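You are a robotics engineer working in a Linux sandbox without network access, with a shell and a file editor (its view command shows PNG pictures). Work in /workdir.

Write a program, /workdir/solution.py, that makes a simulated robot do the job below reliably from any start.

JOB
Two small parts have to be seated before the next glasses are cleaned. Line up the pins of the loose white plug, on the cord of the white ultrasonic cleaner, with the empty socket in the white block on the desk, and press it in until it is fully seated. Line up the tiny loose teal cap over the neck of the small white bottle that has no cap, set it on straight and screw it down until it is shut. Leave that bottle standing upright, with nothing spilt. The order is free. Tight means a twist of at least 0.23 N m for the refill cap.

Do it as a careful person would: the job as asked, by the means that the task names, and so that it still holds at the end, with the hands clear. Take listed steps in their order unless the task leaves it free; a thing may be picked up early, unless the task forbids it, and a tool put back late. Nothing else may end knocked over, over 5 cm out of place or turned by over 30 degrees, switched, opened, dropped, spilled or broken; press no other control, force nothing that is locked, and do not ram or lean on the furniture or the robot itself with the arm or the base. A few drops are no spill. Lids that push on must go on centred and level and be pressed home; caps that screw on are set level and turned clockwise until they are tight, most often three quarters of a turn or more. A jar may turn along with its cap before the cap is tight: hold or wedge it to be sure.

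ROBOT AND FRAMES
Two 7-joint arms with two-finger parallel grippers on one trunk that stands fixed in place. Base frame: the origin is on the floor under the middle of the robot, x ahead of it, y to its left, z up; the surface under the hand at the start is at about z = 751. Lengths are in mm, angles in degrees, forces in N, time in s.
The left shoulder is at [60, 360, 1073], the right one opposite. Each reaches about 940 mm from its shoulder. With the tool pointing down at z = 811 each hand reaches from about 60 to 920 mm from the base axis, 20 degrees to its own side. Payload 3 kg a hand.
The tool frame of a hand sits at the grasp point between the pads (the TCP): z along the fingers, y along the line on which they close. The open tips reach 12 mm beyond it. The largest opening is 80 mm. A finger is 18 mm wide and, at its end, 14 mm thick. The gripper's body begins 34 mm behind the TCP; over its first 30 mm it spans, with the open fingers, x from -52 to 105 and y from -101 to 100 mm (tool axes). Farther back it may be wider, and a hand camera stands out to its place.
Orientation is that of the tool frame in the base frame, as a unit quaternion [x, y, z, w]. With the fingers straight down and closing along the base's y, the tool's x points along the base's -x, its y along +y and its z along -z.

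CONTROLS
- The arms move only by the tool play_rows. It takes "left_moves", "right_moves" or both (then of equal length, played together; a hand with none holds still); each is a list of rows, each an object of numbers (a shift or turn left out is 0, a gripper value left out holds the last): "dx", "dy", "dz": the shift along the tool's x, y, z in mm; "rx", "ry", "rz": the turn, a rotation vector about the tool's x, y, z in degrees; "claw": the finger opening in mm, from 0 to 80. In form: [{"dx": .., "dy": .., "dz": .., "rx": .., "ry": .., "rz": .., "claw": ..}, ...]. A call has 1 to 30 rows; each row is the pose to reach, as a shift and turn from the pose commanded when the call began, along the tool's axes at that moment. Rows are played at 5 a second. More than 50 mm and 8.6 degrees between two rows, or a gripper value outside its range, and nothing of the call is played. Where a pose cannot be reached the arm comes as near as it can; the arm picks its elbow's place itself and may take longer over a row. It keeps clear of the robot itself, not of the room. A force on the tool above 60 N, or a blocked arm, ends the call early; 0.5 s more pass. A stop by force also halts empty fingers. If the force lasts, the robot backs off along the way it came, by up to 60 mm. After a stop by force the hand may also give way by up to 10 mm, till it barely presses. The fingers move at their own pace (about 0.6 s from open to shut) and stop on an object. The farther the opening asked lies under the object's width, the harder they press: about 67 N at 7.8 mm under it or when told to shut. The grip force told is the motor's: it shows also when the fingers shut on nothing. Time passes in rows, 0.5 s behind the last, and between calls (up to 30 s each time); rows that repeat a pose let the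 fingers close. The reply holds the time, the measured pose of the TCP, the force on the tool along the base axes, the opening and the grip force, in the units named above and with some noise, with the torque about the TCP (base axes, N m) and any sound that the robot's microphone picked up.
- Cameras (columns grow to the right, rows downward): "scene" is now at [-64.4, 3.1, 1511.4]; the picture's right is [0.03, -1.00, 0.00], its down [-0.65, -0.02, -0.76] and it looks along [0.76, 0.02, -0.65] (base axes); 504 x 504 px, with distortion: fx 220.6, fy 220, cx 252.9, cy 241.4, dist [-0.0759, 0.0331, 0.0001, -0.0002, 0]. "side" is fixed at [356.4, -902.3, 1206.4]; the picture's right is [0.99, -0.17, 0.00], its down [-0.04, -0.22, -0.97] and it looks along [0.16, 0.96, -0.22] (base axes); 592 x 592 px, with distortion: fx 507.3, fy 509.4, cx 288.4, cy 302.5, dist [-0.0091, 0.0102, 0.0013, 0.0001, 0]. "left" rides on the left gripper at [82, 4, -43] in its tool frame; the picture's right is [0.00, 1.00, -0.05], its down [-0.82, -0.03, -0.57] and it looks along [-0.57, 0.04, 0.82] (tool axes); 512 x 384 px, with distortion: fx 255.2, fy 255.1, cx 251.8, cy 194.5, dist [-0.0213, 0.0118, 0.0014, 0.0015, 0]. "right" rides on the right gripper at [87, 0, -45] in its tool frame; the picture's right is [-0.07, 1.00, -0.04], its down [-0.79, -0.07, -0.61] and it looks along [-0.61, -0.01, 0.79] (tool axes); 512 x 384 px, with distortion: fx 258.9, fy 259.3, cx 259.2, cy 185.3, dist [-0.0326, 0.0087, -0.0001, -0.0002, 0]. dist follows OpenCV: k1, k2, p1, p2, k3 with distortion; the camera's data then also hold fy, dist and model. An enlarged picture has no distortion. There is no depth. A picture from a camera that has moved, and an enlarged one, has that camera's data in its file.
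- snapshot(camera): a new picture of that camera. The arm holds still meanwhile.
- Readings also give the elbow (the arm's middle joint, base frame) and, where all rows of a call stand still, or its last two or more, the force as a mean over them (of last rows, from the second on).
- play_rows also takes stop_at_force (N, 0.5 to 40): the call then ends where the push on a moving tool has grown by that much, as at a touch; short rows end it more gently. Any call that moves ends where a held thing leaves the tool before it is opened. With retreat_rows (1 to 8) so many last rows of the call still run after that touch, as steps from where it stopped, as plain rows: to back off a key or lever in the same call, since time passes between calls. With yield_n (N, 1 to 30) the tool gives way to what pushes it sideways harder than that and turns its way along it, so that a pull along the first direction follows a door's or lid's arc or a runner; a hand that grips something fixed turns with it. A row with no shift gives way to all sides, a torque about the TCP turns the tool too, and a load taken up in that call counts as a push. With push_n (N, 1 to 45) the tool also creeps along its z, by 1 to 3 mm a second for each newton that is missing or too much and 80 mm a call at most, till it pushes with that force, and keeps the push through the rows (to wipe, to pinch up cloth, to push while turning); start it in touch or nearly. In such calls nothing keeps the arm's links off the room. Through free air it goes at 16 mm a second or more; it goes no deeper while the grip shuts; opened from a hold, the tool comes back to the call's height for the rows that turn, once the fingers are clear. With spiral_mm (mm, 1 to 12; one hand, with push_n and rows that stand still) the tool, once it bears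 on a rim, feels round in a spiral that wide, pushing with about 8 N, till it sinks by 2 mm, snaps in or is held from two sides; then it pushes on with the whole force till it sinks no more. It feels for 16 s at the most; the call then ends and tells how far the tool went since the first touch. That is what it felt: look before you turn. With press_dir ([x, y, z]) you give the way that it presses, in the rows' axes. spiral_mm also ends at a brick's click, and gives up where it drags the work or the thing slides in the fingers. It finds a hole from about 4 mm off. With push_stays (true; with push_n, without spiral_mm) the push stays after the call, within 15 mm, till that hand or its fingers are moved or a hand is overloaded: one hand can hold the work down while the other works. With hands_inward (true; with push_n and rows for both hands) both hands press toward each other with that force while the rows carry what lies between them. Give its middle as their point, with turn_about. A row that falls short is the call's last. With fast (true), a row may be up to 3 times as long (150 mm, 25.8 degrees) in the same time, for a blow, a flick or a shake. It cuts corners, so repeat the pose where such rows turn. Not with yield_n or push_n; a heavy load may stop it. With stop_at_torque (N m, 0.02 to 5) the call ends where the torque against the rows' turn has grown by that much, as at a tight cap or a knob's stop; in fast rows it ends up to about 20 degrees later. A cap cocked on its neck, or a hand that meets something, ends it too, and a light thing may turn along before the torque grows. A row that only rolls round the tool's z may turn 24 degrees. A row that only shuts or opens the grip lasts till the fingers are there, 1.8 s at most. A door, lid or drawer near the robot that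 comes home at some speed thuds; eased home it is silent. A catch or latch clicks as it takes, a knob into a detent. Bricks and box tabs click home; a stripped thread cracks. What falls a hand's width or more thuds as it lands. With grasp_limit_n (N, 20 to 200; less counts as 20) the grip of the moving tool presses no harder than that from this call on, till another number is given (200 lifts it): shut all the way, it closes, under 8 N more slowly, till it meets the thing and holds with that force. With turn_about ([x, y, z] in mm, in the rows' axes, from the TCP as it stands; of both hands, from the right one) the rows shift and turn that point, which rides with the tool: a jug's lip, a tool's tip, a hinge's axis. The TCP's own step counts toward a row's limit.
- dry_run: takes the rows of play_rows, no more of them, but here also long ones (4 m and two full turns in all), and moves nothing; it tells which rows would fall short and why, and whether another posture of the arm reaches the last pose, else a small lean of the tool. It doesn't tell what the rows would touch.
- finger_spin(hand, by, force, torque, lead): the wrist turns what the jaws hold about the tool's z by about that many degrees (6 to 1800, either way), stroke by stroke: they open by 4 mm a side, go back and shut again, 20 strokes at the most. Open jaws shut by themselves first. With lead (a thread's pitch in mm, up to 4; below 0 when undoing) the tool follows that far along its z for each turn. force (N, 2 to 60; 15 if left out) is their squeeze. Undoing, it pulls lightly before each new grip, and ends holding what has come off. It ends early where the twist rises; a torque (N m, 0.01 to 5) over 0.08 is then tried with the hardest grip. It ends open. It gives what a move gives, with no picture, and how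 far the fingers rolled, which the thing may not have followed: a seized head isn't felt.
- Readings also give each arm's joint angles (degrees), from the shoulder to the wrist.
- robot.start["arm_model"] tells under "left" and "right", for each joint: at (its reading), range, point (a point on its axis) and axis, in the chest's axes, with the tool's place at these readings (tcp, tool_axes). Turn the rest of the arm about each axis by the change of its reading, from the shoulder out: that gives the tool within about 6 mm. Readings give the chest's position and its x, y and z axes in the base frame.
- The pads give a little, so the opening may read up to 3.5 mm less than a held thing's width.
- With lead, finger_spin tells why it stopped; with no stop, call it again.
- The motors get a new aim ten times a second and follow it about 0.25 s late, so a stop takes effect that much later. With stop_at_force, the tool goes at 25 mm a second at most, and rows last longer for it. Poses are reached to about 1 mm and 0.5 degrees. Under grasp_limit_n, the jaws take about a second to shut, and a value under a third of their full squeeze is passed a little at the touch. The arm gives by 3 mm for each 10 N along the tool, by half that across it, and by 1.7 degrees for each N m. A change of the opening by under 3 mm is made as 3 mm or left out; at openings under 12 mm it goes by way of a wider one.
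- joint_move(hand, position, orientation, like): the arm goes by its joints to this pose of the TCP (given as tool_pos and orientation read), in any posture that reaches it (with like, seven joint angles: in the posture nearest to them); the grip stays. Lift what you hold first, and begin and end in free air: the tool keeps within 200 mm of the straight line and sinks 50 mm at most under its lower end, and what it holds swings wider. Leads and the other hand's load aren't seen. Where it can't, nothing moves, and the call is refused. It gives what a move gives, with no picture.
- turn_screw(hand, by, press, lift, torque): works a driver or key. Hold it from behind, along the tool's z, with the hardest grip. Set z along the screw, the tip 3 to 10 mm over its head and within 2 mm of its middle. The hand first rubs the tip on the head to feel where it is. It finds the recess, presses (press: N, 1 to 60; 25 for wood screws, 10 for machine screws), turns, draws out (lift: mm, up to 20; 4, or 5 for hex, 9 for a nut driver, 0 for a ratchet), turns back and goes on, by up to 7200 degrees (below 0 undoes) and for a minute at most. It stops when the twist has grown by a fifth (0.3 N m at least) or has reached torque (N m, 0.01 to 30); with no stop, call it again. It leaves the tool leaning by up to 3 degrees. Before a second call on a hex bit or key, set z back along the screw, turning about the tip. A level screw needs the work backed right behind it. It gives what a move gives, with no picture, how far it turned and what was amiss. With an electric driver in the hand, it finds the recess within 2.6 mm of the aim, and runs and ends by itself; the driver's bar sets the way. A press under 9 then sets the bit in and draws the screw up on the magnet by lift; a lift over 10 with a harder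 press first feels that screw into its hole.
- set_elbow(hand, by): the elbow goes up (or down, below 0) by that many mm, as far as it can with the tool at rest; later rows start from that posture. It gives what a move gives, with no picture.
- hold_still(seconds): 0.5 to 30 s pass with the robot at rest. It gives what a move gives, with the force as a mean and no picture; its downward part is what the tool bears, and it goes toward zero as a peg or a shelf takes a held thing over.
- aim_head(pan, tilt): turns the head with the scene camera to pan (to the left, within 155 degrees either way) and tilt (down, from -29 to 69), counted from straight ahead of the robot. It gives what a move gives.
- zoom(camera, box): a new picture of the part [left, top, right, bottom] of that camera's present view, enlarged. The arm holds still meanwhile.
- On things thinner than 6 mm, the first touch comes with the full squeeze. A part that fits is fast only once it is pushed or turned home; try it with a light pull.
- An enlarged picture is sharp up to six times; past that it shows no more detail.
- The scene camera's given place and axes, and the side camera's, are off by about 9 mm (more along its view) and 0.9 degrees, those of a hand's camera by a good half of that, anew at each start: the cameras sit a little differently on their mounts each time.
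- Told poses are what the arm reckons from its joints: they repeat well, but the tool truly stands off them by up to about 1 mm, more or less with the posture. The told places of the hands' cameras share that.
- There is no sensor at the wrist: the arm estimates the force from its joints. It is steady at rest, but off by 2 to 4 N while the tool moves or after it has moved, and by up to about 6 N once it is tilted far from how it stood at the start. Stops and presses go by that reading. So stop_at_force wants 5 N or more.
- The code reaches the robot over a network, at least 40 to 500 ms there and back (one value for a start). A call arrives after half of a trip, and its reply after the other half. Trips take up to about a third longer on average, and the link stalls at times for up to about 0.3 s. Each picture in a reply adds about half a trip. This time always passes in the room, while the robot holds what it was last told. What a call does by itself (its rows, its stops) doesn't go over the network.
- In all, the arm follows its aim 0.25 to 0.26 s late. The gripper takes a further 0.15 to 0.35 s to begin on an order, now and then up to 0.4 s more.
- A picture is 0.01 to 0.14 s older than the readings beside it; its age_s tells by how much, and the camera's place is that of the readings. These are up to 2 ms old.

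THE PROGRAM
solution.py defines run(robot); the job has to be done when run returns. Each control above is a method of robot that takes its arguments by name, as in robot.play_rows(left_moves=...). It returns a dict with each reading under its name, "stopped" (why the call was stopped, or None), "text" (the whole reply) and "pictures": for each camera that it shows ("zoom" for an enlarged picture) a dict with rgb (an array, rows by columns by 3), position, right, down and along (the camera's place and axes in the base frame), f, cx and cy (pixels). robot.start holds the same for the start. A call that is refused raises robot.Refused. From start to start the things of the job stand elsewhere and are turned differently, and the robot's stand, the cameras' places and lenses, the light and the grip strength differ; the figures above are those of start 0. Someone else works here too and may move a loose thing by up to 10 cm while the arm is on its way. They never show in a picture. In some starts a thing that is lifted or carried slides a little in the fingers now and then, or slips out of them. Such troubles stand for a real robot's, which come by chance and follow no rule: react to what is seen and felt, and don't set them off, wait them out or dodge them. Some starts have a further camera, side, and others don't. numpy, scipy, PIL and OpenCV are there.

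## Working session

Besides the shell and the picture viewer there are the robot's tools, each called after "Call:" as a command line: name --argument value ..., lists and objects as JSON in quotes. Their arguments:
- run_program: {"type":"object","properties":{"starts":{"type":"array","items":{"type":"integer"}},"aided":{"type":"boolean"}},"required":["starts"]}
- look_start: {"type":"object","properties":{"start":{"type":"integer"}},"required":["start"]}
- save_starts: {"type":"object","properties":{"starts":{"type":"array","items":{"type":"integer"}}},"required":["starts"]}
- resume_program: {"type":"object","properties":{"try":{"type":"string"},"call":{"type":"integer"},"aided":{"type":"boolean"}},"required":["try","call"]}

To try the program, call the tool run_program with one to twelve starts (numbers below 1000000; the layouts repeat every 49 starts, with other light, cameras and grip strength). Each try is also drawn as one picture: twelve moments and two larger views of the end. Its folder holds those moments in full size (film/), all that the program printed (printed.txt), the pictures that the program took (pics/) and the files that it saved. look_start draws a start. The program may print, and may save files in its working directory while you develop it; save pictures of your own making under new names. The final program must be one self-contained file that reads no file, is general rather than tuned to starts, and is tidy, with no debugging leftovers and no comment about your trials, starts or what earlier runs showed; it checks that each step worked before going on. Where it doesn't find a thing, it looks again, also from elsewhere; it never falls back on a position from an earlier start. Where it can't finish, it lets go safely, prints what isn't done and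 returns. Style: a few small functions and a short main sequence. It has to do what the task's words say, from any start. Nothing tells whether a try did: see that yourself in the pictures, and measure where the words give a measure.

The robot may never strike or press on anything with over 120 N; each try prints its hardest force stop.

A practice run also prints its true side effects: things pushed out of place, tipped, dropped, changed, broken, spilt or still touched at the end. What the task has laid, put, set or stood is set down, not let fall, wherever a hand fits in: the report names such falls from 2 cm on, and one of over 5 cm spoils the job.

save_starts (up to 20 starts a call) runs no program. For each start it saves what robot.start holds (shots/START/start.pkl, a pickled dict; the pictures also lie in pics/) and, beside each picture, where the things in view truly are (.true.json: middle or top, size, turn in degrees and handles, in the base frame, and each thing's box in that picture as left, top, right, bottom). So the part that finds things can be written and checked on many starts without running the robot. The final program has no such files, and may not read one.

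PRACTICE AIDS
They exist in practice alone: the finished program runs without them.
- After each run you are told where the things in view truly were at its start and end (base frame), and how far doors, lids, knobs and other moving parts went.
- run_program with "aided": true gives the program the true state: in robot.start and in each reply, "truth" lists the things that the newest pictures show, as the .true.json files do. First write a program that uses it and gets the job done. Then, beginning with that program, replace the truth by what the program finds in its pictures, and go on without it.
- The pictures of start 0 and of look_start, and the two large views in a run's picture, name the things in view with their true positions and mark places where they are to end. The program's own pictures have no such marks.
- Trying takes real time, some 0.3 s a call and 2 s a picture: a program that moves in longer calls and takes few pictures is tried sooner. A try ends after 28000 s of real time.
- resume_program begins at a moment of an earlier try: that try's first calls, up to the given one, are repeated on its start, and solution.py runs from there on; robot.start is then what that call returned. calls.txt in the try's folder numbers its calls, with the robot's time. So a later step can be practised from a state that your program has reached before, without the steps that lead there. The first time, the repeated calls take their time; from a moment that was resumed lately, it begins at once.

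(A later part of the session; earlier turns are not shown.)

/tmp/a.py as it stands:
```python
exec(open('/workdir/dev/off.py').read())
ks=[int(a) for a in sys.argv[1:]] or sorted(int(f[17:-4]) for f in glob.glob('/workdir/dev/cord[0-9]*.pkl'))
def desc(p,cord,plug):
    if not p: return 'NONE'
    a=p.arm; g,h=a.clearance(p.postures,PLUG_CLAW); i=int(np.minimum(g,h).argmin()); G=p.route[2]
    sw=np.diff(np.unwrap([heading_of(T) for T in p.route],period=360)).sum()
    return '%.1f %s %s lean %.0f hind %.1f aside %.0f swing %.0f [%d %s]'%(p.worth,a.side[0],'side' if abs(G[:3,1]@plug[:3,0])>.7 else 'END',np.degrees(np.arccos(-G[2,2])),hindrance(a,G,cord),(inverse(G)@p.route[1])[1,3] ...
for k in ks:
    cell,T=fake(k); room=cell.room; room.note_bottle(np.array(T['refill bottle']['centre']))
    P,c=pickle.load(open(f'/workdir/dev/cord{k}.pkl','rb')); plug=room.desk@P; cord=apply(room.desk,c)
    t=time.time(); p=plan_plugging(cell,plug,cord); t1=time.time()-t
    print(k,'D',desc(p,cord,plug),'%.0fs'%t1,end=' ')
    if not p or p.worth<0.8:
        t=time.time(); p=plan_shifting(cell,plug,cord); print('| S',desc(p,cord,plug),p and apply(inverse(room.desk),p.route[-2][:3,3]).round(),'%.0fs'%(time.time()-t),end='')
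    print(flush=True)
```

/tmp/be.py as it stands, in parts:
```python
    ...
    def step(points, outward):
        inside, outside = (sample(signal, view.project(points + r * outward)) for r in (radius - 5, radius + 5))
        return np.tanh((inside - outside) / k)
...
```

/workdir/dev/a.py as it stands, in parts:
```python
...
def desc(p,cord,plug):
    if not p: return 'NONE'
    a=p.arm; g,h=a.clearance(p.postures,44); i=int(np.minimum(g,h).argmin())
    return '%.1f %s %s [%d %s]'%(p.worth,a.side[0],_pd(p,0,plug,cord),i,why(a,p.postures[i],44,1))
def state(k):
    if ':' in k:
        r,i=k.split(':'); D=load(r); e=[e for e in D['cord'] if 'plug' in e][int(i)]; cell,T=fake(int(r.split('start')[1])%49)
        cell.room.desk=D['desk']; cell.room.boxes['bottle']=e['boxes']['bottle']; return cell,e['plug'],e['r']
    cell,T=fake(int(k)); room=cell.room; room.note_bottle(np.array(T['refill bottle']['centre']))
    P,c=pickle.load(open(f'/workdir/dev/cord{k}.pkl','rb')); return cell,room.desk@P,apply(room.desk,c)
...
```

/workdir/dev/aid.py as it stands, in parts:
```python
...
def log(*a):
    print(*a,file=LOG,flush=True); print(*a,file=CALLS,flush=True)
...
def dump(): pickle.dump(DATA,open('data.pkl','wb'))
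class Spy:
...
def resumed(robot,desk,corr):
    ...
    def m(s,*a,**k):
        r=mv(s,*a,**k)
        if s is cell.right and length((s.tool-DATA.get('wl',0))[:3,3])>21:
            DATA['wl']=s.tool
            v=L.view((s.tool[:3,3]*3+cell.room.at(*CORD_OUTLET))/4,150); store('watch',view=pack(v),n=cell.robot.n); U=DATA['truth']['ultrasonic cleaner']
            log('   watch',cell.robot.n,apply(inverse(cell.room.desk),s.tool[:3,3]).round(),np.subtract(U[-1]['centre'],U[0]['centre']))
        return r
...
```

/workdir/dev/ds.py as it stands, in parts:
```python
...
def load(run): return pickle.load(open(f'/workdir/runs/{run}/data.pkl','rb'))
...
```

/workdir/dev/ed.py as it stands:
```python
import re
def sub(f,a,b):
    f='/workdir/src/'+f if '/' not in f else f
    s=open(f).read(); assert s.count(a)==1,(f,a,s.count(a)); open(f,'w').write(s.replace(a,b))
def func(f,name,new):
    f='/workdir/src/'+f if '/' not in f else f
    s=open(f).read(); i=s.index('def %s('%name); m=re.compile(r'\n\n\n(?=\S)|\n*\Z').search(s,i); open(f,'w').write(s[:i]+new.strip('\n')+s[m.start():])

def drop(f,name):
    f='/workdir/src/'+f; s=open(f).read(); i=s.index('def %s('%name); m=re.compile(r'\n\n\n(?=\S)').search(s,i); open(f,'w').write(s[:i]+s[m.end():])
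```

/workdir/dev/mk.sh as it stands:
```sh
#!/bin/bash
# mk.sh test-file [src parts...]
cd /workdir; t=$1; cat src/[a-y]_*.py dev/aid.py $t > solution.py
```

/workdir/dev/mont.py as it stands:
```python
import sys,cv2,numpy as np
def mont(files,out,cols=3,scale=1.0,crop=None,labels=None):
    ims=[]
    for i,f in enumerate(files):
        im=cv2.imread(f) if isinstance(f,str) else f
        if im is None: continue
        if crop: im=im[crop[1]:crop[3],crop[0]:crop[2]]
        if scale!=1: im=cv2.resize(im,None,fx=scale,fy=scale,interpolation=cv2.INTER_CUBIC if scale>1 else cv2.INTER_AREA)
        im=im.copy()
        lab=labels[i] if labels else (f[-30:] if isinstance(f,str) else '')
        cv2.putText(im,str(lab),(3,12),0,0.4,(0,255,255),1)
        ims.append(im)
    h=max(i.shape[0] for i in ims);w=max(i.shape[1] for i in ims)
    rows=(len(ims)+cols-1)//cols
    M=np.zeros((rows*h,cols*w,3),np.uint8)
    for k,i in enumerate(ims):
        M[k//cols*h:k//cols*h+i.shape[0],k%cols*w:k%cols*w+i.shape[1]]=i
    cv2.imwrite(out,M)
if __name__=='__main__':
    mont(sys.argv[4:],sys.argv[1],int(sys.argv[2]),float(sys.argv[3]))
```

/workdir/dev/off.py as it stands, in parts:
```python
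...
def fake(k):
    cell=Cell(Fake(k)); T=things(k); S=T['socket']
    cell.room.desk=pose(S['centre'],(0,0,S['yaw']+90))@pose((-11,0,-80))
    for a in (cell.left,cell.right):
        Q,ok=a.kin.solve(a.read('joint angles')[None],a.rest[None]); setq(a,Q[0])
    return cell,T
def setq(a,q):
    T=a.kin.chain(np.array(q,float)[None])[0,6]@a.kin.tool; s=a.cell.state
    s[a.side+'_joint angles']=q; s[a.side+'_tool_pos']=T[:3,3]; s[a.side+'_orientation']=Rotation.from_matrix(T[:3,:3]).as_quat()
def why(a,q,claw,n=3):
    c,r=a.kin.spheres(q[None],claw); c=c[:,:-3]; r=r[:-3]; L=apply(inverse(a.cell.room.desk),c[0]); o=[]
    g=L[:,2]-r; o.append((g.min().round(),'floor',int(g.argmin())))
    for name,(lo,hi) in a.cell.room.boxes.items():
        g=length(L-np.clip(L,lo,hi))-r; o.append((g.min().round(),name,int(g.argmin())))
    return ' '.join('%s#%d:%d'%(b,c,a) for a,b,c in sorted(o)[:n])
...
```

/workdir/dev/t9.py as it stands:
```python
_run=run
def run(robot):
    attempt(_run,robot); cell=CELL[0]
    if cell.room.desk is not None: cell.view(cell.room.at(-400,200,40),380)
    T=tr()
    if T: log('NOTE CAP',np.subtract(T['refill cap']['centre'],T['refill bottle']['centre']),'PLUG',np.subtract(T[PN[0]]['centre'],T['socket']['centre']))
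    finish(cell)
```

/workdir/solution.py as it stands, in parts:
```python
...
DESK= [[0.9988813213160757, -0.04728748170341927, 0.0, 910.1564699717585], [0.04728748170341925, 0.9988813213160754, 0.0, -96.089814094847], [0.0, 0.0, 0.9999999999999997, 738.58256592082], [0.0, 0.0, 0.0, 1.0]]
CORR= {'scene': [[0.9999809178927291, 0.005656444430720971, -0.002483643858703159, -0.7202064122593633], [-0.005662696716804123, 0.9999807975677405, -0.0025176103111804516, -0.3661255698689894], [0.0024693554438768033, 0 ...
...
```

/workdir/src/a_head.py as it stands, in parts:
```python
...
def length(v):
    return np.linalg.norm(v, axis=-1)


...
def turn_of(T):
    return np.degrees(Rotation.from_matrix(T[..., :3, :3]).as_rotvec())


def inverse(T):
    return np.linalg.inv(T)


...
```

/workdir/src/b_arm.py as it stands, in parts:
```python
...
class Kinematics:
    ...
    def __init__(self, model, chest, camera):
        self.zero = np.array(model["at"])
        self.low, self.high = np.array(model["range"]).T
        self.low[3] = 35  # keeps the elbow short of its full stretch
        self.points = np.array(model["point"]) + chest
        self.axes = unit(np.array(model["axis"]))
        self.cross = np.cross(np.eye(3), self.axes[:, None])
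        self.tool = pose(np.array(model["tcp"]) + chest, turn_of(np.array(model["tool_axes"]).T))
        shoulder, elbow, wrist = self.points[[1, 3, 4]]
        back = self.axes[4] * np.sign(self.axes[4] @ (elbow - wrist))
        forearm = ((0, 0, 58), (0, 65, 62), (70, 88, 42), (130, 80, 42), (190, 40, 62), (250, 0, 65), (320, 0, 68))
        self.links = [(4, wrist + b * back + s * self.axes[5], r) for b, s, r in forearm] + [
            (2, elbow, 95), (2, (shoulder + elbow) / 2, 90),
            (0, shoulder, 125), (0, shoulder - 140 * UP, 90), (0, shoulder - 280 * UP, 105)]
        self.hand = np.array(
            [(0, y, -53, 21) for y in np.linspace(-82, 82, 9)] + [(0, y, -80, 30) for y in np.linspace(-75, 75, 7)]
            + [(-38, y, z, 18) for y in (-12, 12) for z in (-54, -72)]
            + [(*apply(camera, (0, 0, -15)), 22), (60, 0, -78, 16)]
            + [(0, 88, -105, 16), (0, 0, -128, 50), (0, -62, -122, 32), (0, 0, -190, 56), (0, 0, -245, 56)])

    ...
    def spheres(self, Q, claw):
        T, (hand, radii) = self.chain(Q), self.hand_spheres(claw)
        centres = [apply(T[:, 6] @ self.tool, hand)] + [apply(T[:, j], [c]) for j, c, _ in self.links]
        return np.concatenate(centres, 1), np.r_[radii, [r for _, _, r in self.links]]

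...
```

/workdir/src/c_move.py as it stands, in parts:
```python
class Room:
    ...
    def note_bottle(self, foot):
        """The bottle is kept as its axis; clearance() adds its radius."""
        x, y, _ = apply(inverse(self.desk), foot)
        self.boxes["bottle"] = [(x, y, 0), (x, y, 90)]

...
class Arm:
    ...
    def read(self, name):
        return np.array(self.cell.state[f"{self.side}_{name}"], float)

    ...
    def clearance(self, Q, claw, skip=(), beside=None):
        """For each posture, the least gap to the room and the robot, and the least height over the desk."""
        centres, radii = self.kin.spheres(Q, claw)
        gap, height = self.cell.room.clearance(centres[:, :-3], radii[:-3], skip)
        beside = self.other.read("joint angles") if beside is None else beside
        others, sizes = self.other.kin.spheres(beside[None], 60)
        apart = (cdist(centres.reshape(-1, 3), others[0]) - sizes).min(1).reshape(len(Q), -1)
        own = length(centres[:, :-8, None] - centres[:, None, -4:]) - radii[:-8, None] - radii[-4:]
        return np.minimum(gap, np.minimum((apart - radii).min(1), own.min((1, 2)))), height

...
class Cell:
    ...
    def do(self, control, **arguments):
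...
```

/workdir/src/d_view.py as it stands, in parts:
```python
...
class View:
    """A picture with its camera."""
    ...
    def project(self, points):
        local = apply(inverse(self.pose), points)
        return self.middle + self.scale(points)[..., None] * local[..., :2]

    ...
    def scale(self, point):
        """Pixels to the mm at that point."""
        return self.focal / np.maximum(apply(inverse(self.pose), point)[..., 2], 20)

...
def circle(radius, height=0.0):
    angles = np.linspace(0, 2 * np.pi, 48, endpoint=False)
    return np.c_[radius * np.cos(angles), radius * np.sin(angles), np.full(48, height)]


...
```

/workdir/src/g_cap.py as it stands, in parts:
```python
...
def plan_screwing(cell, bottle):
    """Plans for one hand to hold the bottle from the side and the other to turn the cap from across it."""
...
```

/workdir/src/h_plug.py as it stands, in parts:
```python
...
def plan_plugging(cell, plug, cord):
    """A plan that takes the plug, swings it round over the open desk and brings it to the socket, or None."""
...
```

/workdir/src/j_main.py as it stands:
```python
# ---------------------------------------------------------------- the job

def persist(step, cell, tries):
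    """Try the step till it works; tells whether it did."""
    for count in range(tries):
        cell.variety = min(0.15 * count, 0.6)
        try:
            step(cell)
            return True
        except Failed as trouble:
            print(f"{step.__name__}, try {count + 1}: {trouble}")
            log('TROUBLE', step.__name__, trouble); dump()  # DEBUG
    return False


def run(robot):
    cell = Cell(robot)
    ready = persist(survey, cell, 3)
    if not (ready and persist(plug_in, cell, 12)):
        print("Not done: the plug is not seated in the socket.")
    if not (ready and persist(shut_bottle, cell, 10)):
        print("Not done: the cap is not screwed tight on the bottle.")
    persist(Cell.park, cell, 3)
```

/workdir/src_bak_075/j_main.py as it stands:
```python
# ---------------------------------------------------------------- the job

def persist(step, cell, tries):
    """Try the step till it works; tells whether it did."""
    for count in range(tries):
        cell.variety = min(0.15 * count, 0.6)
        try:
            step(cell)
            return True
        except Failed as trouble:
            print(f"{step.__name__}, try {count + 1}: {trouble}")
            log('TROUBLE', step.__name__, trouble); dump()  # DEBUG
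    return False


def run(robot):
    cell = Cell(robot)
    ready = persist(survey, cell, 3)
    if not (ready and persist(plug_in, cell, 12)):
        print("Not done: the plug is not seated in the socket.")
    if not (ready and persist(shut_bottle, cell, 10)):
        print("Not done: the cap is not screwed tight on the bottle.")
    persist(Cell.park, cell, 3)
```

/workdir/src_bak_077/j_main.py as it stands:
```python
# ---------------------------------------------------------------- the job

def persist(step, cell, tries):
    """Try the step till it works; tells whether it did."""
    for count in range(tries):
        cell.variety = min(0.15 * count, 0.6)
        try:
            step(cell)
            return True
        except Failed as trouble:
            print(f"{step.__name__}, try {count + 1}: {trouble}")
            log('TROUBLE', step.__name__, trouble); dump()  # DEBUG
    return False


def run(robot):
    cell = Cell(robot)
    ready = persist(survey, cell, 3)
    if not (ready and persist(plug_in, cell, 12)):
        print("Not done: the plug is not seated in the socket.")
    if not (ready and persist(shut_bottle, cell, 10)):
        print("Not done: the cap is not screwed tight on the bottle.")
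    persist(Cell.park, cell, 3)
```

```bash
cd /workdir && cat dev/mkr.sh; cat > dev/t15.py <<'E'
def run(robot):
    cell=resumed(robot,DESK,CORR)
    for name in ('side','scene'):
        p=cell.do('snapshot',camera=name)['pictures'][name]; v=View(p); px=v.project(np.array([380,0,1050.]))
        h=170 if name=='side' else 150
        v=View(cell.do('zoom',camera=name,box=[int(x) for x in (px[0]-h,px[1]-h,px[0]+h,px[1]+h)])['pictures']['zoom'])
        im=np.ascontiguousarray(v.raw[...,::-1]); im2=im.copy()
        for a,col in ((cell.left,(0,0,255)),(cell.right,(0,200,0))):
            c,r=a.kin.spheres(a.read('joint angles')[None],40)
            for P,R in list(zip(c[0],r))[22:]: cv2.circle(im2,tuple(map(int,v.project(P))),int(R*v.scale(P)),col,1)
        cv2.imwrite('ov_%s.png'%name,np.hstack([im,im2]))
    print(cell.left.read('joint angles'))
E
dev/mkr.sh dev/t15.py 071_start314; grep -n "^25[4-7]" runs/071_start314/calls.txt | cut -c1-120
```

```text
#!/bin/bash
# mkr.sh test-file run-folder [index of the plug state]
cd /workdir; dev/mk.sh $1
python - $2 ${3:-0} >> solution.py <<'PY'
import sys,pickle
D=pickle.load(open(f'/workdir/runs/{sys.argv[1]}/data.pkl','rb'))
print('DESK=',D['desk'].tolist()); print('CORR=',{k:v.tolist() for k,v in D['corr'].items()})
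if 'cord' in D:
    e=D['cord'][int(sys.argv[2])]; print('BOTTLE0=',[[float(x) for x in p] for p in e['boxes']['bottle']])
    if 'plug' in e: print('PLUG0=np.array(',e['plug'].tolist(),')'); print('CORD0=np.array(',e['r'].round(1).tolist(),')')
PY
254:254 451.7 s play_rows
255:255 454.8 s play_rows
256:256 456.7 s play_rows
257:257 459.5 s play_rows
```

Call:
resume_program --try "071_start314" --call 256

```text
start 314: the program crashed; ended at 460 s after 5 calls; force stops 0; side effects: refill is still touched; picture: runs/078_start314/film.png
truly, at the start (base frame, mm): ultrasonic cleaner plug middle [671.0, -84.0, 771.0], turned 160.0 degrees; socket middle [900.0, -235.0, 828.0], turned -94.0 degrees; refill bottle middle [485.0, 1.0, 800.0], turned -146.0 degrees; cleaner start button middle [675.0, 115.0, 832.0], slid to -0.0 (shut 0.0, open 2.0); cleaner lid middle [740.0, 171.0, 842.0], turned to -0.0 degrees (shut 0.0, open 98.0); ultrasonic cleaner middle [729.0, 172.0, 791.0], turned -94.0 degrees; keyboard middle [927.0, 90.0, 1038.0], turned -87.0 degrees; refill cap middle [527.0, -82.0, 756.0], turned -47.0 degrees; ultrasonic cleaner cord middle [737.0, -44.0, 786.0]
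truly, at the end (base frame, mm): ultrasonic cleaner plug middle [886.0, -234.0, 828.0], turned -95.0 degrees; socket middle [900.0, -235.0, 828.0], turned -94.0 degrees; refill bottle middle [486.0, 7.0, 800.0], turned -145.0 degrees; refill cap middle [486.0, 7.0, 852.0], turned -110.0 degrees; ultrasonic cleaner middle [729.0, 172.0, 791.0], turned -94.0 degrees; cleaner lid middle [740.0, 171.0, 842.0], turned to -0.0 degrees (shut 0.0, open 98.0); ultrasonic cleaner cord middle [803.0, -108.0, 758.0]; top pedestal drawer middle [581.0, -219.0, 503.0], slid to 0.0 (shut 0.0, open 455.0); reading glasses middle [870.0, 63.0, 771.0], turned -86.0 degrees
truly, parts that move: cleaner start button slides from 0 (shut) to 2 (open) mm: -0 at the start, -0 to -0 on the way, -0 at the end; cleaner lid turns from 0 (shut) to 98 (open) degrees: -0 at the start, -0 to -0 on the way, -0 at the end; reading glasses left temple turns from 84 (shut) to 0 (open) degrees: 0 at the start, 0 to 0 on the way, 0 at the end; desk lamp switch slides from 0 (shut) to 2 (open) mm: -0 at the start, -0 to -0 on the way, -0 at the end; reading glasses right temple turns from 88 (shut) to 0 (open) degrees: 0 at the start, 0 to 0 on the way, 0 at the end; top pedestal drawer slides from 0 (shut) to 455 (open) mm: 0 at the start, 0 to 0 on the way, 0 at the end; middle pedestal drawer slides from 0 (shut) to 455 (open) mm: 0 at the start, 0 to 0 on the way, 0 at the end
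Traceback (most recent call last):
  File "solution.py", line 1530, in run
    v=View(cell.do('zoom',camera=name,box=[int(x) for x in (px[0]-h,px[1]-h,px[0]+h,px[1]+h)])['pictures']['zoom'])
           ~~~~~~~^^^^^^^^^^^^^^^^^^^^^^^^^^^^^^^^^^^^^^^^^^^^^^^^^^^^^^^^^^^^^^^^^^^^^^^^^^^^
  File "solution.py", line 426, in do
    raise Failed(f"{control} was refused: {refusal}") from None
<run_path>.Failed: zoom was refused: -29 is not a number from 0 to 592
```

```bash
cd /workdir && sed -i "s/h=170 if name=='side' else 150/h=190 if name=='side' else 150; px=np.clip(px,h,v.size-h)/" dev/t15.py && dev/mkr.sh dev/t15.py 071_start314
```

```text
(no output)
```

Call:
resume_program --try "071_start314" --call 256

```text
start 314: the program ran to its end; ended at 462 s after 7 calls; force stops 0; side effects: refill is still touched; picture: runs/079_start314/film.png
truly, at the start (base frame, mm): ultrasonic cleaner plug middle [671.0, -84.0, 771.0], turned 160.0 degrees; socket middle [900.0, -235.0, 828.0], turned -94.0 degrees; refill bottle middle [485.0, 1.0, 800.0], turned -146.0 degrees; cleaner start button middle [675.0, 115.0, 832.0], slid to -0.0 (shut 0.0, open 2.0); cleaner lid middle [740.0, 171.0, 842.0], turned to -0.0 degrees (shut 0.0, open 98.0); ultrasonic cleaner middle [729.0, 172.0, 791.0], turned -94.0 degrees; keyboard middle [927.0, 90.0, 1038.0], turned -87.0 degrees; refill cap middle [527.0, -82.0, 756.0], turned -47.0 degrees; ultrasonic cleaner cord middle [737.0, -44.0, 786.0]
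truly, at the end (base frame, mm): ultrasonic cleaner plug middle [886.0, -234.0, 828.0], turned -95.0 degrees; socket middle [900.0, -235.0, 828.0], turned -94.0 degrees; refill bottle middle [486.0, 7.0, 800.0], turned -145.0 degrees; refill cap middle [486.0, 7.0, 852.0], turned -110.0 degrees; cleaner start button middle [675.0, 115.0, 832.0], slid to -0.0 (shut 0.0, open 2.0); ultrasonic cleaner middle [729.0, 172.0, 791.0], turned -94.0 degrees; cleaner lid middle [740.0, 171.0, 842.0], turned to -0.0 degrees (shut 0.0, open 98.0); ultrasonic cleaner cord middle [803.0, -108.0, 758.0]; top pedestal drawer middle [581.0, -219.0, 503.0], slid to 0.0 (shut 0.0, open 455.0); reading glasses middle [870.0, 63.0, 771.0], turned -86.0 degrees
truly, parts that move: cleaner start button slides from 0 (shut) to 2 (open) mm: -0 at the start, -0 to -0 on the way, -0 at the end; cleaner lid turns from 0 (shut) to 98 (open) degrees: -0 at the start, -0 to -0 on the way, -0 at the end; top pedestal drawer slides from 0 (shut) to 455 (open) mm: 0 at the start, 0 to 0 on the way, 0 at the end
[ 15.   54.9  45.6  85.4 -50.  108.   -7.5]
```

```bash
cd /workdir && python -c "
import cv2,numpy as np
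a=[cv2.imread('runs/079_start314/ov_%s.png'%n) for n in ('side','scene')]
a=[cv2.resize(x,(1200,600)) for x in a]; cv2.imwrite('/tmp/m.png',np.vstack(a))"
```

```text
(no output)
```

View /tmp/m.png

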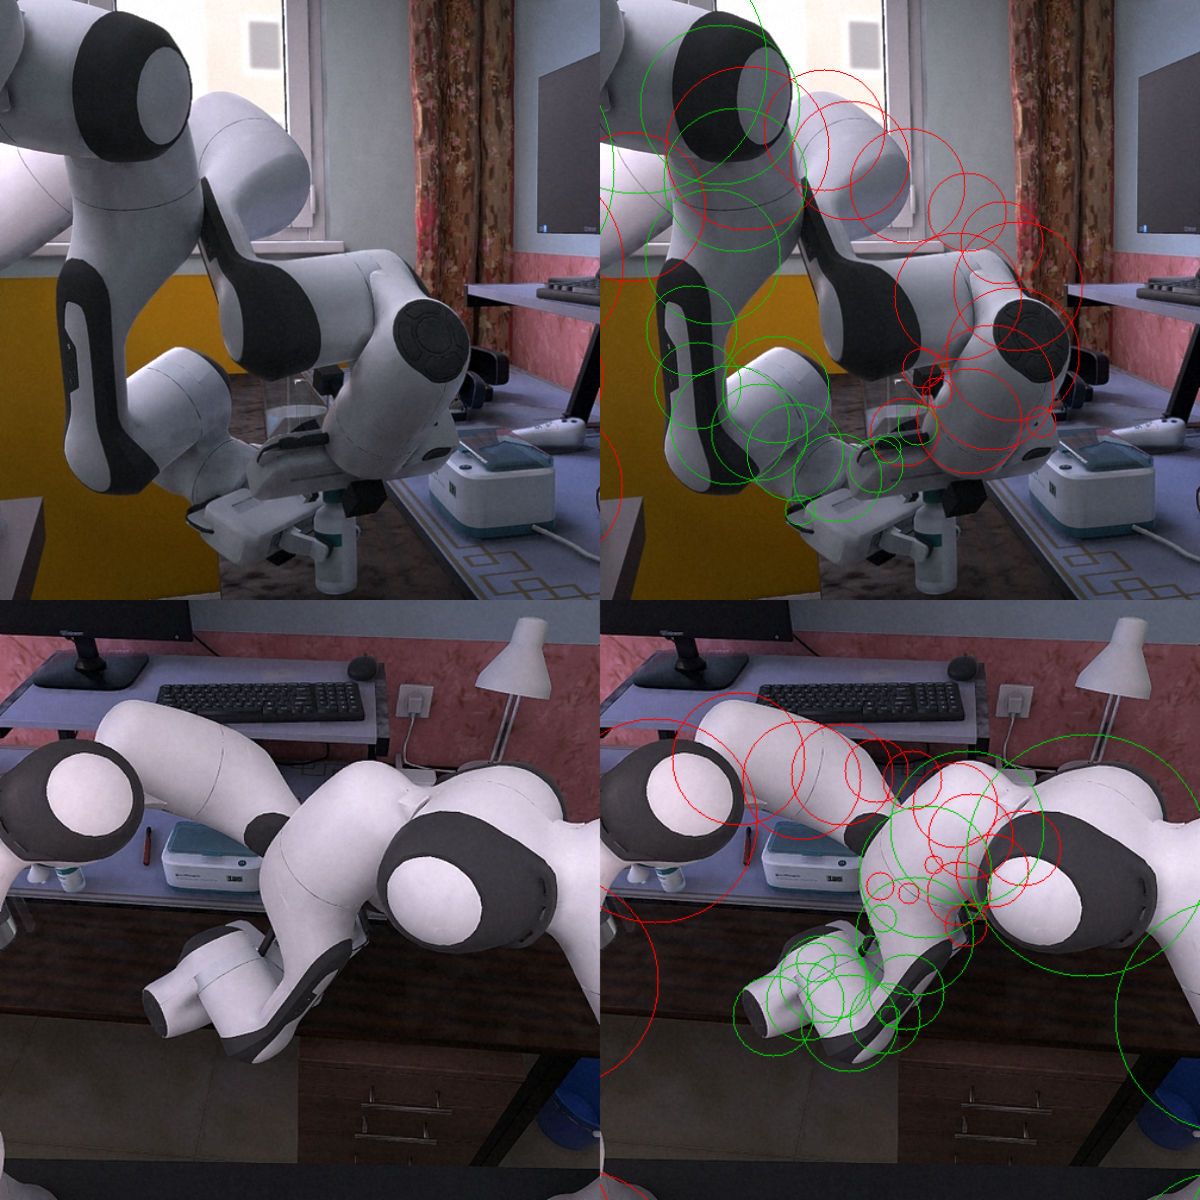

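```bash
cd /workdir && python -c "
import pickle,numpy as np
for k in (0,5):
  s=pickle.load(open(f'shots/{k}/start.pkl','rb'))
  for h in ('left','right'):
    m=s['arm_model'][h]; print(h,np.round(m['axis'],2).tolist(),m['range'])
"; cat > /tmp/e.py <<'E'
exec(open('/workdir/dev/ed.py').read())
sub('b_arm.py','''        shoulder, elbow, wrist = self.points[[1, 3, 4]]
''','''        shoulder, elbow, wrist = self.points[[1, 3, 4]]
        mirror = -np.sign(shoulder[1])  # the left arm is the right one's mirror image
''')
sub('b_arm.py','wrist + b * back + s * self.axes[5], r)','wrist + b * back + mirror * s * self.axes[5], r)')
sub('b_arm.py','[(0, 88, -105, 16), (0, 0, -128, 50), (0, -62, -122, 32), (0, 0, -190, 56), (0, 0, -245, 56)]','[(0, 88 * mirror, -105, 16), (0, 0, -128, 50), (0, -62 * mirror, -122, 32), (0, 0, -190, 56), (0, 0, -245, 56)]')
E
python /tmp/e.py; sed -i 's/\[22:\]: cv2.circle/: cv2.circle/' dev/t15.py; dev/mkr.sh dev/t15.py 071_start314; grep -n "cell.right.hand_gaps\|hindrance(cell.right" src/*.py
```

```text
left [[0.0, 0.0, -1.0], [0.14, 0.99, 0.0], [0.25, -0.03, -0.97], [0.24, 0.97, 0.03], [-0.95, 0.23, 0.23], [0.23, 0.97, 0.0], [-0.0, 0.0, 1.0]] [[-164.0, 164.0], [-99.0, 99.0], [-164.0, 164.0], [6.0, 174.0], [-164.0, 164.0], [-33.0, 179.0], [-209.0, 119.0]]
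right [[0.0, 0.0, 1.0], [-0.12, 0.99, 0.0], [-0.04, -0.0, 1.0], [-0.2, 0.98, -0.0], [0.92, 0.19, -0.34], [-0.2, 0.98, -0.0], [-0.0, -0.0, -1.0]] [[-164.0, 164.0], [-99.0, 99.0], [-164.0, 164.0], [6.0, 174.0], [-164.0, 164.0], [-33.0, 179.0], [-209.0, 119.0]]
left [[0.0, 0.0, -1.0], [0.14, 0.99, 0.0], [-0.15, 0.02, -0.99], [0.24, 0.97, -0.02], [-0.95, 0.24, 0.18], [0.25, 0.97, 0.0], [0.0, -0.0, 1.0]] [[-164.0, 164.0], [-99.0, 99.0], [-164.0, 164.0], [6.0, 174.0], [-164.0, 164.0], [-33.0, 179.0], [-209.0, 119.0]]
right [[0.0, 0.0, 1.0], [-0.12, 0.99, 0.0], [-0.47, -0.06, 0.88], [-0.2, 0.98, -0.04], [0.96, 0.18, -0.21], [-0.19, 0.98, 0.0], [0.0, 0.0, -1.0]] [[-164.0, 164.0], [-99.0, 99.0], [-164.0, 164.0], [6.0, 174.0], [-164.0, 164.0], [-33.0, 179.0], [-209.0, 119.0]]
src/h_plug.py:81:        if grasp[2, 2] < 0 and cell.right.hand_gaps([[grasp]], PLUG_CLAW)[0] > 3:
src/h_plug.py:84:                yield (way, held, merit - hindrance(cell.right, grasp, cord, PLUG_CLAW) - (aside / 14) ** 2,
src/h_plug.py:205:        merits.append(-hindrance(cell.right, drawn[0], cord, CORD_CLAW) - k / 50 - abs(skew) / 40 - rise / 4)
```

Call:
resume_program --try "071_start314" --call 256

```text
start 314: the program ran to its end; ended at 462 s after 7 calls; force stops 0; side effects: refill is still touched; picture: runs/080_start314/film.png
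truly, at the start (base frame, mm): ultrasonic cleaner plug middle [671.0, -84.0, 771.0], turned 160.0 degrees; socket middle [900.0, -235.0, 828.0], turned -94.0 degrees; refill bottle middle [485.0, 1.0, 800.0], turned -146.0 degrees; cleaner start button middle [675.0, 115.0, 832.0], slid to -0.0 (shut 0.0, open 2.0); cleaner lid middle [740.0, 171.0, 842.0], turned to -0.0 degrees (shut 0.0, open 98.0); ultrasonic cleaner middle [729.0, 172.0, 791.0], turned -94.0 degrees; keyboard middle [927.0, 90.0, 1038.0], turned -87.0 degrees; refill cap middle [527.0, -82.0, 756.0], turned -47.0 degrees; ultrasonic cleaner cord middle [737.0, -44.0, 786.0]
truly, at the end (base frame, mm): ultrasonic cleaner plug middle [886.0, -234.0, 828.0], turned -95.0 degrees; socket middle [900.0, -235.0, 828.0], turned -94.0 degrees; refill bottle middle [486.0, 7.0, 800.0], turned -145.0 degrees; refill cap middle [486.0, 7.0, 852.0], turned -110.0 degrees; cleaner start button middle [675.0, 115.0, 832.0], slid to -0.0 (shut 0.0, open 2.0); ultrasonic cleaner middle [729.0, 172.0, 791.0], turned -94.0 degrees; cleaner lid middle [740.0, 171.0, 842.0], turned to -0.0 degrees (shut 0.0, open 98.0); ultrasonic cleaner cord middle [803.0, -108.0, 758.0]; top pedestal drawer middle [581.0, -219.0, 503.0], slid to 0.0 (shut 0.0, open 455.0); reading glasses middle [870.0, 63.0, 771.0], turned -86.0 degrees
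truly, parts that move: cleaner start button slides from 0 (shut) to 2 (open) mm: -0 at the start, -0 to -0 on the way, -0 at the end; cleaner lid turns from 0 (shut) to 98 (open) degrees: -0 at the start, -0 to -0 on the way, -0 at the end; top pedestal drawer slides from 0 (shut) to 455 (open) mm: 0 at the start, 0 to 0 on the way, 0 at the end
[ 15.   54.9  45.6  85.4 -50.  108.   -7.5]
```

```bash
cd /workdir && python -c "
import cv2,numpy as np
a=[cv2.imread('runs/080_start314/ov_%s.png'%n) for n in ('side','scene')]
a=[cv2.resize(x[:,x.shape[1]//2:],(700,700)) for x in a]; cv2.imwrite('/tmp/m.png',np.hstack(a))"
```

```text
(no output)
```

View /tmp/m.png

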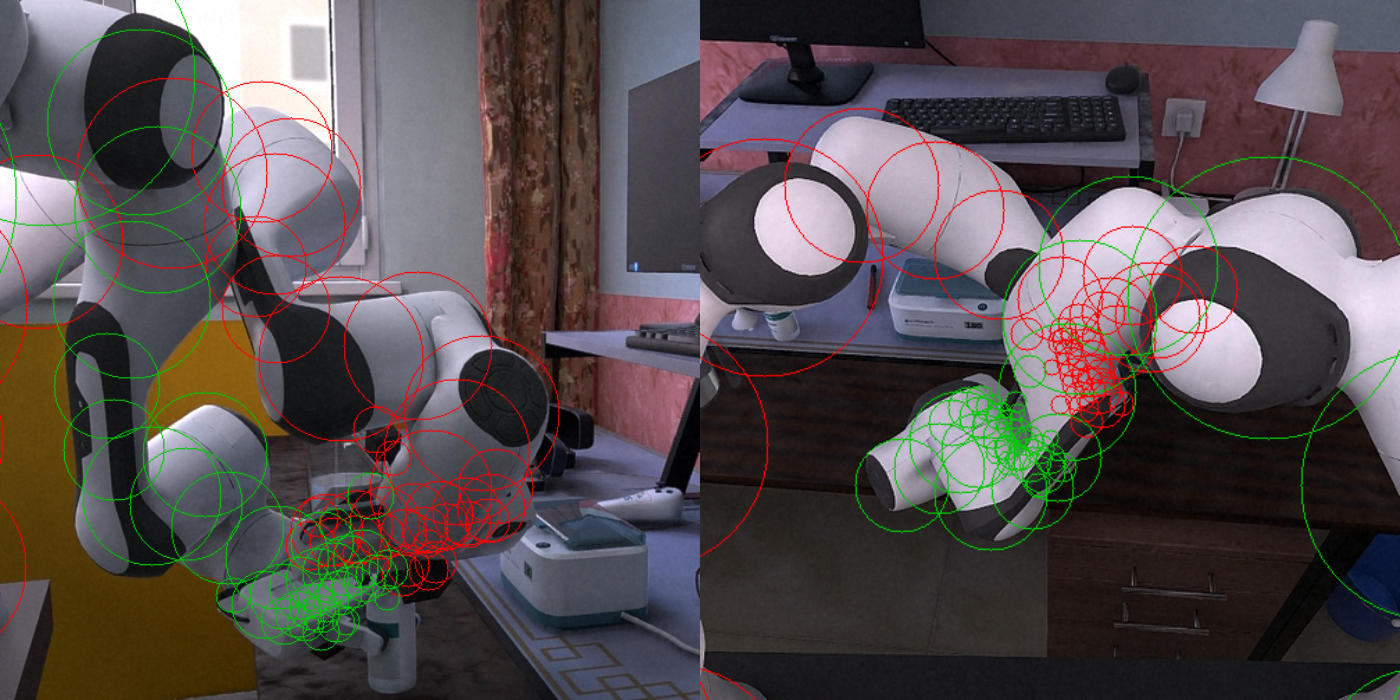

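```bash
cd /workdir && cat > /tmp/e.py <<'E'
exec(open('/workdir/dev/ed.py').read())
sub('b_arm.py','((0, 0, 58), (0, 65, 62), (70','((0, 0, 58), (0, 65, 62), (-20, 93, 34), (70')
E
python /tmp/e.py; cat > /tmp/q.py <<'E'
__name__='x'
exec(open('/workdir/dev/a.py').read())
import re
for run,qr,Qs in (('054_start206',[67,50,0,100,-79,83,-29],[[17,32,32,116,-51,85,-20],[6,34,45,119,-60,87,-20],[4,36,47,119,-61,89,-19],[13,41,28,98,-20,97,5]]),('071_start314',[45,46,16,107,-76,87,-26],[[15,55,46,85,-50,108,-8],[8,55,38,80,-11,101,28]])):
    D=load(run); cell,T=fake(int(run.split('start')[1])%49); cell.room.desk=D['desk']; setq(cell.right,np.array(qr,float)); a=cell.left
    for q in Qs:
        q=np.array(q,float); c,r=a.kin.spheres(q[None],40); o,s=cell.right.kin.spheres(np.array([qr],float),60)
        d=(cdist(c[0],o[0])-s-r[:,None])[29:]; i=np.unravel_index(d.argmin(),d.shape)
        print(q,'apart',d.min().round(),29+i[0],i[1])
for st,Qs in (('075_start373:0',[[28,65,-17,65,114,-10,95],[13,69,10,55,99,-22,88]]),('069_start282:-1',[[50,60,-30,82,124,-4,91],[46,60,-24,79,118,-7,92],[39,61,-14,75,109,-14,94]])):
    cell,plug,cord=state(st); a=cell.right
    for q in Qs: print(q,why(a,np.array(q,float),44))
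E
OMP_NUM_THREADS=1 python /tmp/q.py; cat dev/sp.py | head -30
```

```text
[ 17.  32.  32. 116. -51.  85. -20.] apart -24.0 33 35
[  6.  34.  45. 119. -60.  87. -20.] apart -18.0 33 35
[  4.  36.  47. 119. -61.  89. -19.] apart -12.0 33 35
[ 13.  41.  28.  98. -20.  97.   5.] apart 83.0 33 35
[ 15.  55.  46.  85. -50. 108.  -8.] apart -22.0 33 35
[  8.  55.  38.  80. -11. 101.  28.] apart 83.0 33 35
[28, 65, -17, 65, 114, -10, 95] shelf#31:12 shelf end#31:12 block#1:34
[13, 69, 10, 55, 99, -22, 88] shelf end#31:-6 shelf#31:-5 block#1:25
[50, 60, -30, 82, 124, -4, 91] shelf#31:9 shelf end#31:9 block#0:44
[46, 60, -24, 79, 118, -7, 92] shelf#31:4 shelf end#31:7 block#0:36
[39, 61, -14, 75, 109, -14, 94] shelf#31:-3 shelf end#30:4 block#0:30
# sp.py RUN...: accuracy of spot_plug on the first wide views
exec(open('/workdir/dev/ds.py').read())
out=[]
for r in runs(*sys.argv[1:]):
    try: D=load(r); D['desk']; D['cord0']
    except Exception: continue
    room=Room(); room.desk=D['desk']; I=inverse(room.desk)
    C=D.get('cord',[])
    for i,e in enumerate(D['cord0']):
        V=[unpack(p) for p in e['views']]
        if len(C)==len(D['cord0']) and 'plug' in C[i]: true=C[i]['plug'][:3,3]
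        elif i==0: true=np.array(D['truth']['ultrasonic cleaner plug'][0]['centre'])+8*UP
        else: continue
        d=length(spot_plug(room,V)-true); out.append(d)
        if d>20: print(r,i,len(V),round(d),round(trace_cord.score),flush=True)
print(len(out),np.percentile(out,(50,90,100)))
```

```bash
cd /workdir && cat > /tmp/s.py <<'E'
exec(open('/workdir/dev/ds.py').read())
for k in range(49):
    cell,T=fake(k); b=np.array(T['refill bottle']['centre'],float); b[2]=cell.room.desk[2,3]; cell.room.note_bottle(b); cell.room.boxes["cord"] = [(-165, 110, 0), (-60, 290, 90)]
    t=time.time()
    try:
        h,u=plan_screwing(cell,b); a=u.arm
        c,r=a.kin.spheres(u.postures,40); o,s=h.arm.kin.spheres(h.postures[-1:],60); d=min((cdist(x,o[0])-s-r[:,None])[28:,28:].min() for x in c)
        print(k,'%.1f %s %.1f sw%.0f links %.0f %.0fs'%(h.worth,h.arm.side[0],u.worth,length(turn_of(inverse(u.route[1])@u.route[2])),d,time.time()-t),end=' | ',flush=True)
    except Failed as e: print(k,'FAILED',end=' | ')
E
cat > /tmp/q.py <<'E'
import sys
ARGS=sys.argv[1:]
__name__='x'
exec(open('/workdir/dev/a.py').read())
for st in ARGS:
    try: cell,plug,cord=state(st)
    except Exception as e: print(st,'--',e); continue
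    p=plan_plugging(cell,plug,cord)
    print(st,desc(p,cord,plug),flush=True)
E
export OMP_NUM_THREADS=1; L=$(ls runs | grep -E '^(070|071|075|069)' | sed 's/$/:-1/'); python /tmp/q.py $L > /tmp/o1 2>&1 & python /tmp/s.py > /tmp/o2 2>&1; wait; cat /tmp/o1 /tmp/o2
```

```text
069_start263:-1 2.6 r {side l12 r0 h0.0 a0 w192} [9 block#0:34]
069_start269:-1 -2.5 r {sideH l34 r-22 h0.0 a-0 w113} [7 shelf end#22:16]
069_start277:-1 1.2 r {side l1 r-0 h0.0 a-0 w-286} [9 block#0:36]
069_start282:-1 -0.4 r {side l32 r-0 h1.3 a0 w-266} [2 floor#10:15]
069_start288:-1 0.2 r {side l16 r22 h0.0 a-0 w215} [9 block#0:18]
070_start294:-1 -0.4 r {side l2 r0 h1.6 a0 w-324} [9 shelf end#31:17]
070_start295:-1 2.4 r {side l20 r-0 h0.0 a0 w-112} [9 block#18:22]
070_start297:-1 1.7 r {side l9 r-0 h0.0 a0 w241} [9 lamp#29:27]
070_start298:-1 -0.0 r {side l29 r18 h0.0 a-0 w-240} [9 block#20:15]
070_start303:-1 0.6 r {sideH l11 r3 h0.0 a0 w80} [0 shelf end#11:23]
070_start307:-1 NONE
070_start309:-1 1.0 r {side l11 r3 h0.0 a0 w-252} [0 shelf end#11:17]
070_start311:-1 -0.6 r {side^ l21 r5 h0.0 a0 w-378} [5 shelf#26:33]
071_start307:-1 NONE
071_start312:-1 2.6 r {side l11 r0 h0.0 a-0 w194} [9 block#0:34]
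071_start314:-1 0.3 r {side l50 r11 h0.0 a-0 w-242} [8 floor#22:14]
071_start319:-1 0.4 r {side l20 r-22 h0.0 a0 w166} [9 block#1:18]
071_start322:-1 -1.1 r {side l24 r22 h0.0 a-0 w-80} [9 block#1:16]
071_start326:-1 -0.1 r {side^ l4 r-0 h0.0 a-0 w-62} [9 block#0:34]
071_start331:-1 1.4 r {side l14 r0 h0.0 a0 w-318} [9 shelf#31:30]
071_start337:-1 2.0 r {side l26 r-0 h0.0 a-0 w193} [2 floor#22:23]
075_start356:-1 -0.9 r {side l27 r-22 h0.0 a0 w214} [9 shelf end#27:7]
075_start365:-1 2.7 r {side l15 r-0 h0.0 a0 w-53} [0 shelf end#17:20]
075_start366:-1 1.6 r {side l2 r0 h0.0 a-0 w-14} [8 floor#31:14]
075_start367:-1 -0.8 r {sideH l16 r0 h0.8 a0 w97} [2 cleaner#20:19]
075_start369:-1 -0.2 r {sideH l29 r11 h0.0 a0 w157} [3 shelf end#27:11]
075_start370:-1 1.2 r {side l52 r-0 h0.0 a0 w-217} [2 floor#20:21]
075_start371:-1 2.4 r {side l14 r-0 h0.0 a0 w232} [6 shelf end#26:23]
075_start372:-1 1.4 r {side l44 r-0 h0.0 a0 w-226} [9 block#20:29]
075_start373:-1 1.3 r {side l20 r5 h0.0 a-0 w-259} [9 shelf#31:23]
075_start374:-1 0.2 r {sideH l31 r-11 h0.0 a0 w133} [9 shelf end#26:14]
0 2.5 r 3.8 sw60 links 95 2s | 1 2.5 r 4.0 sw60 links 56 2s | 2 2.6 r 2.8 sw60 links 126 2s | 3 2.5 l 3.3 sw30 links 26 2s | 4 2.5 r 3.9 sw60 links 32 2s | 5 2.7 r 3.5 sw60 links 51 3s | 6 2.5 r 3.9 sw60 links 78 3s | 7 2.6 r 3.5 sw60 links 18 2s | 8 2.5 r 3.7 sw60 links 163 2s | 9 2.7 l 3.6 sw60 links 21 2s | 10 2.5 r 2.9 sw60 links 132 2s | 11 2.6 r 3.0 sw60 links 133 2s | 12 2.7 l 3.7 sw60 links 29 3s | 13 2.5 r 3.9 sw60 links 100 2s | 14 2.4 l 3.6 sw60 links 119 2s | 15 2.7 l 3.2 sw60 links 27 2s | 16 2.5 l 3.4 sw60 links 17 2s | 17 2.6 l 3.8 sw60 links 157 2s | 18 2.7 l 3.0 sw60 links 13 2s | 19 2.5 r 4.0 sw60 links 98 2s | 20 2.6 l 3.7 sw60 links 148 2s | 21 2.4 l 2.7 sw30 links 124 1s | 22 2.8 l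 2.9 sw30 links 36 2s | 23 2.4 r 3.4 sw60 links 84 3s | 24 2.6 r 3.7 sw60 links 177 2s | 25 2.6 l 3.9 sw60 links 166 2s | 26 2.6 l 3.3 sw60 links 150 2s | 27 2.5 r 3.0 sw60 links 76 2s | 28 2.7 r 3.4 sw60 links 16 3s | 29 2.5 r 4.0 sw60 links 96 2s | 30 2.7 l 3.6 sw60 links 24 2s | 31 2.7 r 3.4 sw60 links 30 2s | 32 2.6 r 3.8 sw60 links 31 2s | 33 2.4 r 3.6 sw60 links 36 2s | 34 2.5 r 4.0 sw60 links 86 2s | 35 2.4 r 2.2 sw60 links 137 1s | 36 2.5 r 3.6 sw60 links 102 2s | 37 2.5 r 3.4 sw60 links 80 2s | 38 2.5 r 4.0 sw60 links 79 2s | 39 2.7 l 3.1 sw30 links 22 2s | 40 2.5 r 3.8 sw60 links 19 2s | 41 2.4 r 4.0 sw60 links 50 2s | 42 2.5 r 3.4 sw60 links 122 2s | 43 2.8 r 3.5 sw60 links 21 3s | 44 2.5 r 3.3 sw60 links 128 2s | 45 2.4 r 3.7 sw60 links 114 2s | 46 2.4 r 2.2 sw30 links 156 1s | 47 2.7 r 3.8 sw60 links 24 3s | 48 2.5 r 3.2 sw60 links 125 2s | 
```

```bash
cd /workdir && cat > /tmp/e.py <<'E'
exec(open('/workdir/dev/ed.py').read())
sub('c_move.py','''        apart = (cdist(''','''        sizes[-len(self.kin.links):] += 30  # an elbow drifts off its planned course
        apart = (cdist(''')
E
python /tmp/e.py; OMP_NUM_THREADS=1 python /tmp/s.py
```

```text
0 2.5 r 3.8 sw60 links 95 2s | 1 2.5 r 4.0 sw60 links 113 2s | 2 2.5 r 3.0 sw60 links 131 2s | 3 2.5 l 3.2 sw30 links 50 2s | 4 2.5 r 3.9 sw60 links 59 3s | 5 2.7 r 3.5 sw60 links 51 3s | 6 2.4 r 3.9 sw60 links 134 3s | 7 2.5 r 3.9 sw60 links 96 3s | 8 2.5 r 3.7 sw60 links 163 2s | 9 2.6 r 3.4 sw60 links 130 2s | 10 2.5 r 2.9 sw60 links 132 2s | 11 2.6 r 3.2 sw60 links 131 2s | 12 2.7 l 3.6 sw60 links 54 2s | 13 2.5 r 3.9 sw60 links 100 2s | 14 2.4 l 3.6 sw60 links 119 2s | 15 2.5 r 4.0 sw60 links 84 3s | 16 2.5 l 3.8 sw60 links 165 2s | 17 2.6 l 3.8 sw60 links 157 2s | 18 2.7 r 2.7 sw60 links 145 2s | 19 2.5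 r 4.0 sw60 links 98 2s | 20 2.6 l 3.7 sw60 links 148 2s | 21 2.4 l 2.7 sw30 links 124 1s | 22 2.6 l 2.8 sw30 links 84 2s | 23 2.4 r 3.3 sw60 links 120 2s | 24 2.6 r 3.7 sw60 links 177 2s | 25 2.6 l 3.9 sw60 links 166 2s | 26 2.6 l 3.9 sw60 links 157 3s | 27 2.5 r 3.0 sw60 links 101 2s | 28 2.7 r 3.2 sw60 links 55 3s | 29 2.5 r 4.0 sw60 links 96 2s | 30 2.6 r 3.3 sw60 links 130 2s | 31 2.8 r 3.3 sw60 links 48 3s | 32 2.5 r 3.8 sw60 links 56 2s | 33 2.4 r 3.6 sw60 links 92 2s | 34 2.5 r 4.0 sw60 links 86 2s | 35 2.4 r 2.2 sw60 links 137 1s | 36 2.5 r 3.6 sw60 links 102 2s | 37 2.5 r 3.4 sw60 links 80 2s | 38 2.5 r 4.0 sw60 links 79 2s | 39 2.5 r 3.6 sw60 links 135 2s | 40 2.5 r 3.9 sw60 links 74 2s | 41 2.4 r 4.0 sw60 links 107 2s | 42 2.5 r 3.4 sw60 links 122 2s | 43 2.7 l 3.2 sw60 links 83 3s | 44 2.5 r 3.4 sw60 links 125 2s | 45 2.4 r 3.7 sw60 links 114 2s | 46 2.4 r 2.2 sw30 links 156 1s | 47 2.7 r 3.7 sw60 links 63 3s | 48 2.5 r 3.2 sw60 links 125 1s | 
```

```bash
cd /workdir && cat > /tmp/e.py <<'E'
exec(open('/workdir/dev/ed.py').read())
sub('j_main.py','except Failed as trouble:','except (Failed, ValueError, cv2.error) as trouble:')
sub('j_main.py','"""Try the step till it works; tells whether it did."""','"""Try the step till it works; tells whether it did. A picture that makes no sense counts as a failed try."""')
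sub('j_main.py',"log('TROUBLE', step.__name__, trouble); dump()","log('TROUBLE', step.__name__, trouble, '' if isinstance(trouble, Failed) else traceback.format_exc()); dump()")
E
python /tmp/e.py; dev/mk.sh dev/t9.py; cat > dev/res.sh <<'E'
#!/bin/bash
cd /workdir/runs; for d in $1*; do echo "== $d $(grep -c shift_plug $d/log.txt)sh $(grep -c drag_plug $d/log.txt)dr $(grep -c ' hook ' $d/log.txt)hk $(grep -E '^(NOTE|CLEANER|END)' $d/log.txt | tr -s ' ' | tr '\n' ' ') leant:$(grep -o 'leant on something, up to [0-9]*' $d/long.txt | awk '{print $NF}' | sort -n | tail -1) thud:$(grep -c thud $d/long.txt)"; grep -E "TROUBLE|Traceback|Error" $d/log.txt | cut -c1-150; done
E
chmod +x dev/res.sh; dev/res.sh 075
```

```text
== 075_start356 4sh 0dr 1hk NOTE CAP [ 0. 0. 47.] PLUG [-13. 1. 0.] CLEANER moved [0. 0. 0.] END 1098.3  leant: thud:0
TROUBLE plug_in the plug could not be laid within reach
== 075_start365 1sh 0dr 2hk NOTE CAP [ 0. 0. 47.] PLUG [-13. 1. 0.] CLEANER moved [0. 0. 0.] END 846.1  leant: thud:0
TROUBLE plug_in the plug is not in the socket
== 075_start366 1sh 0dr 2hk NOTE CAP [ 0. 0. 47.] PLUG [-14. -1. 0.] CLEANER moved [0. 0. 0.] END 1340.5  leant: thud:0
TROUBLE plug_in the plug has turned in the fingers
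TROUBLE plug_in the plug has turned in the fingers
TROUBLE plug_in the plug has turned in the fingers
== 075_start367 1sh 0dr 1hk NOTE CAP [ 0. 0. 47.] PLUG [-13. 1. 0.] CLEANER moved [0. 0. 0.] END 755.5  leant: thud:0
TROUBLE plug_in the plug was not found
TROUBLE plug_in what the hand carried slipped out or got caught
== 075_start369 0sh 0dr 2hk NOTE CAP [ 0. 0. 47.] PLUG [-14. 1. 0.] CLEANER moved [0. 0. 0.] END 579.6  leant: thud:0
== 075_start370 0sh 0dr 2hk NOTE CAP [ 0. 0. 48.] PLUG [-14. 0. -1.] CLEANER moved [0. 0. 0.] END 529.4  leant: thud:0
== 075_start371 20sh 0dr 1hk NOTE CAP [ 0. 0. 47.] PLUG [-13. 0. 0.] CLEANER moved [ -4. -16. 0.] END 2796.8  leant: thud:0
TROUBLE plug_in the plug could not be laid within reach
TROUBLE plug_in the plug could not be laid within reach
TROUBLE plug_in the plug could not be laid within reach
TROUBLE plug_in the plug could not be laid within reach
TROUBLE plug_in the plug could not be laid within reach
== 075_start372 0sh 0dr 1hk NOTE CAP [ 0. 0. 47.] PLUG [-13. 1. 0.] CLEANER moved [0. 0. 0.] END 517.7  leant: thud:0
== 075_start373 0sh 0dr 1hk NOTE CAP [ 0. 0. 47.] PLUG [-14. 1. 0.] CLEANER moved [0. 0. 0.] END 532.4  leant:71 thud:0
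TROUBLE shut_bottle joint_move was refused: it found no way there; nothing moved
== 075_start374 0sh 0dr 2hk NOTE CAP [ 0. 0. 47.] PLUG [-14. -1. 0.] CLEANER moved [0. 0. 0.] END 621.6  leant: thud:0
```

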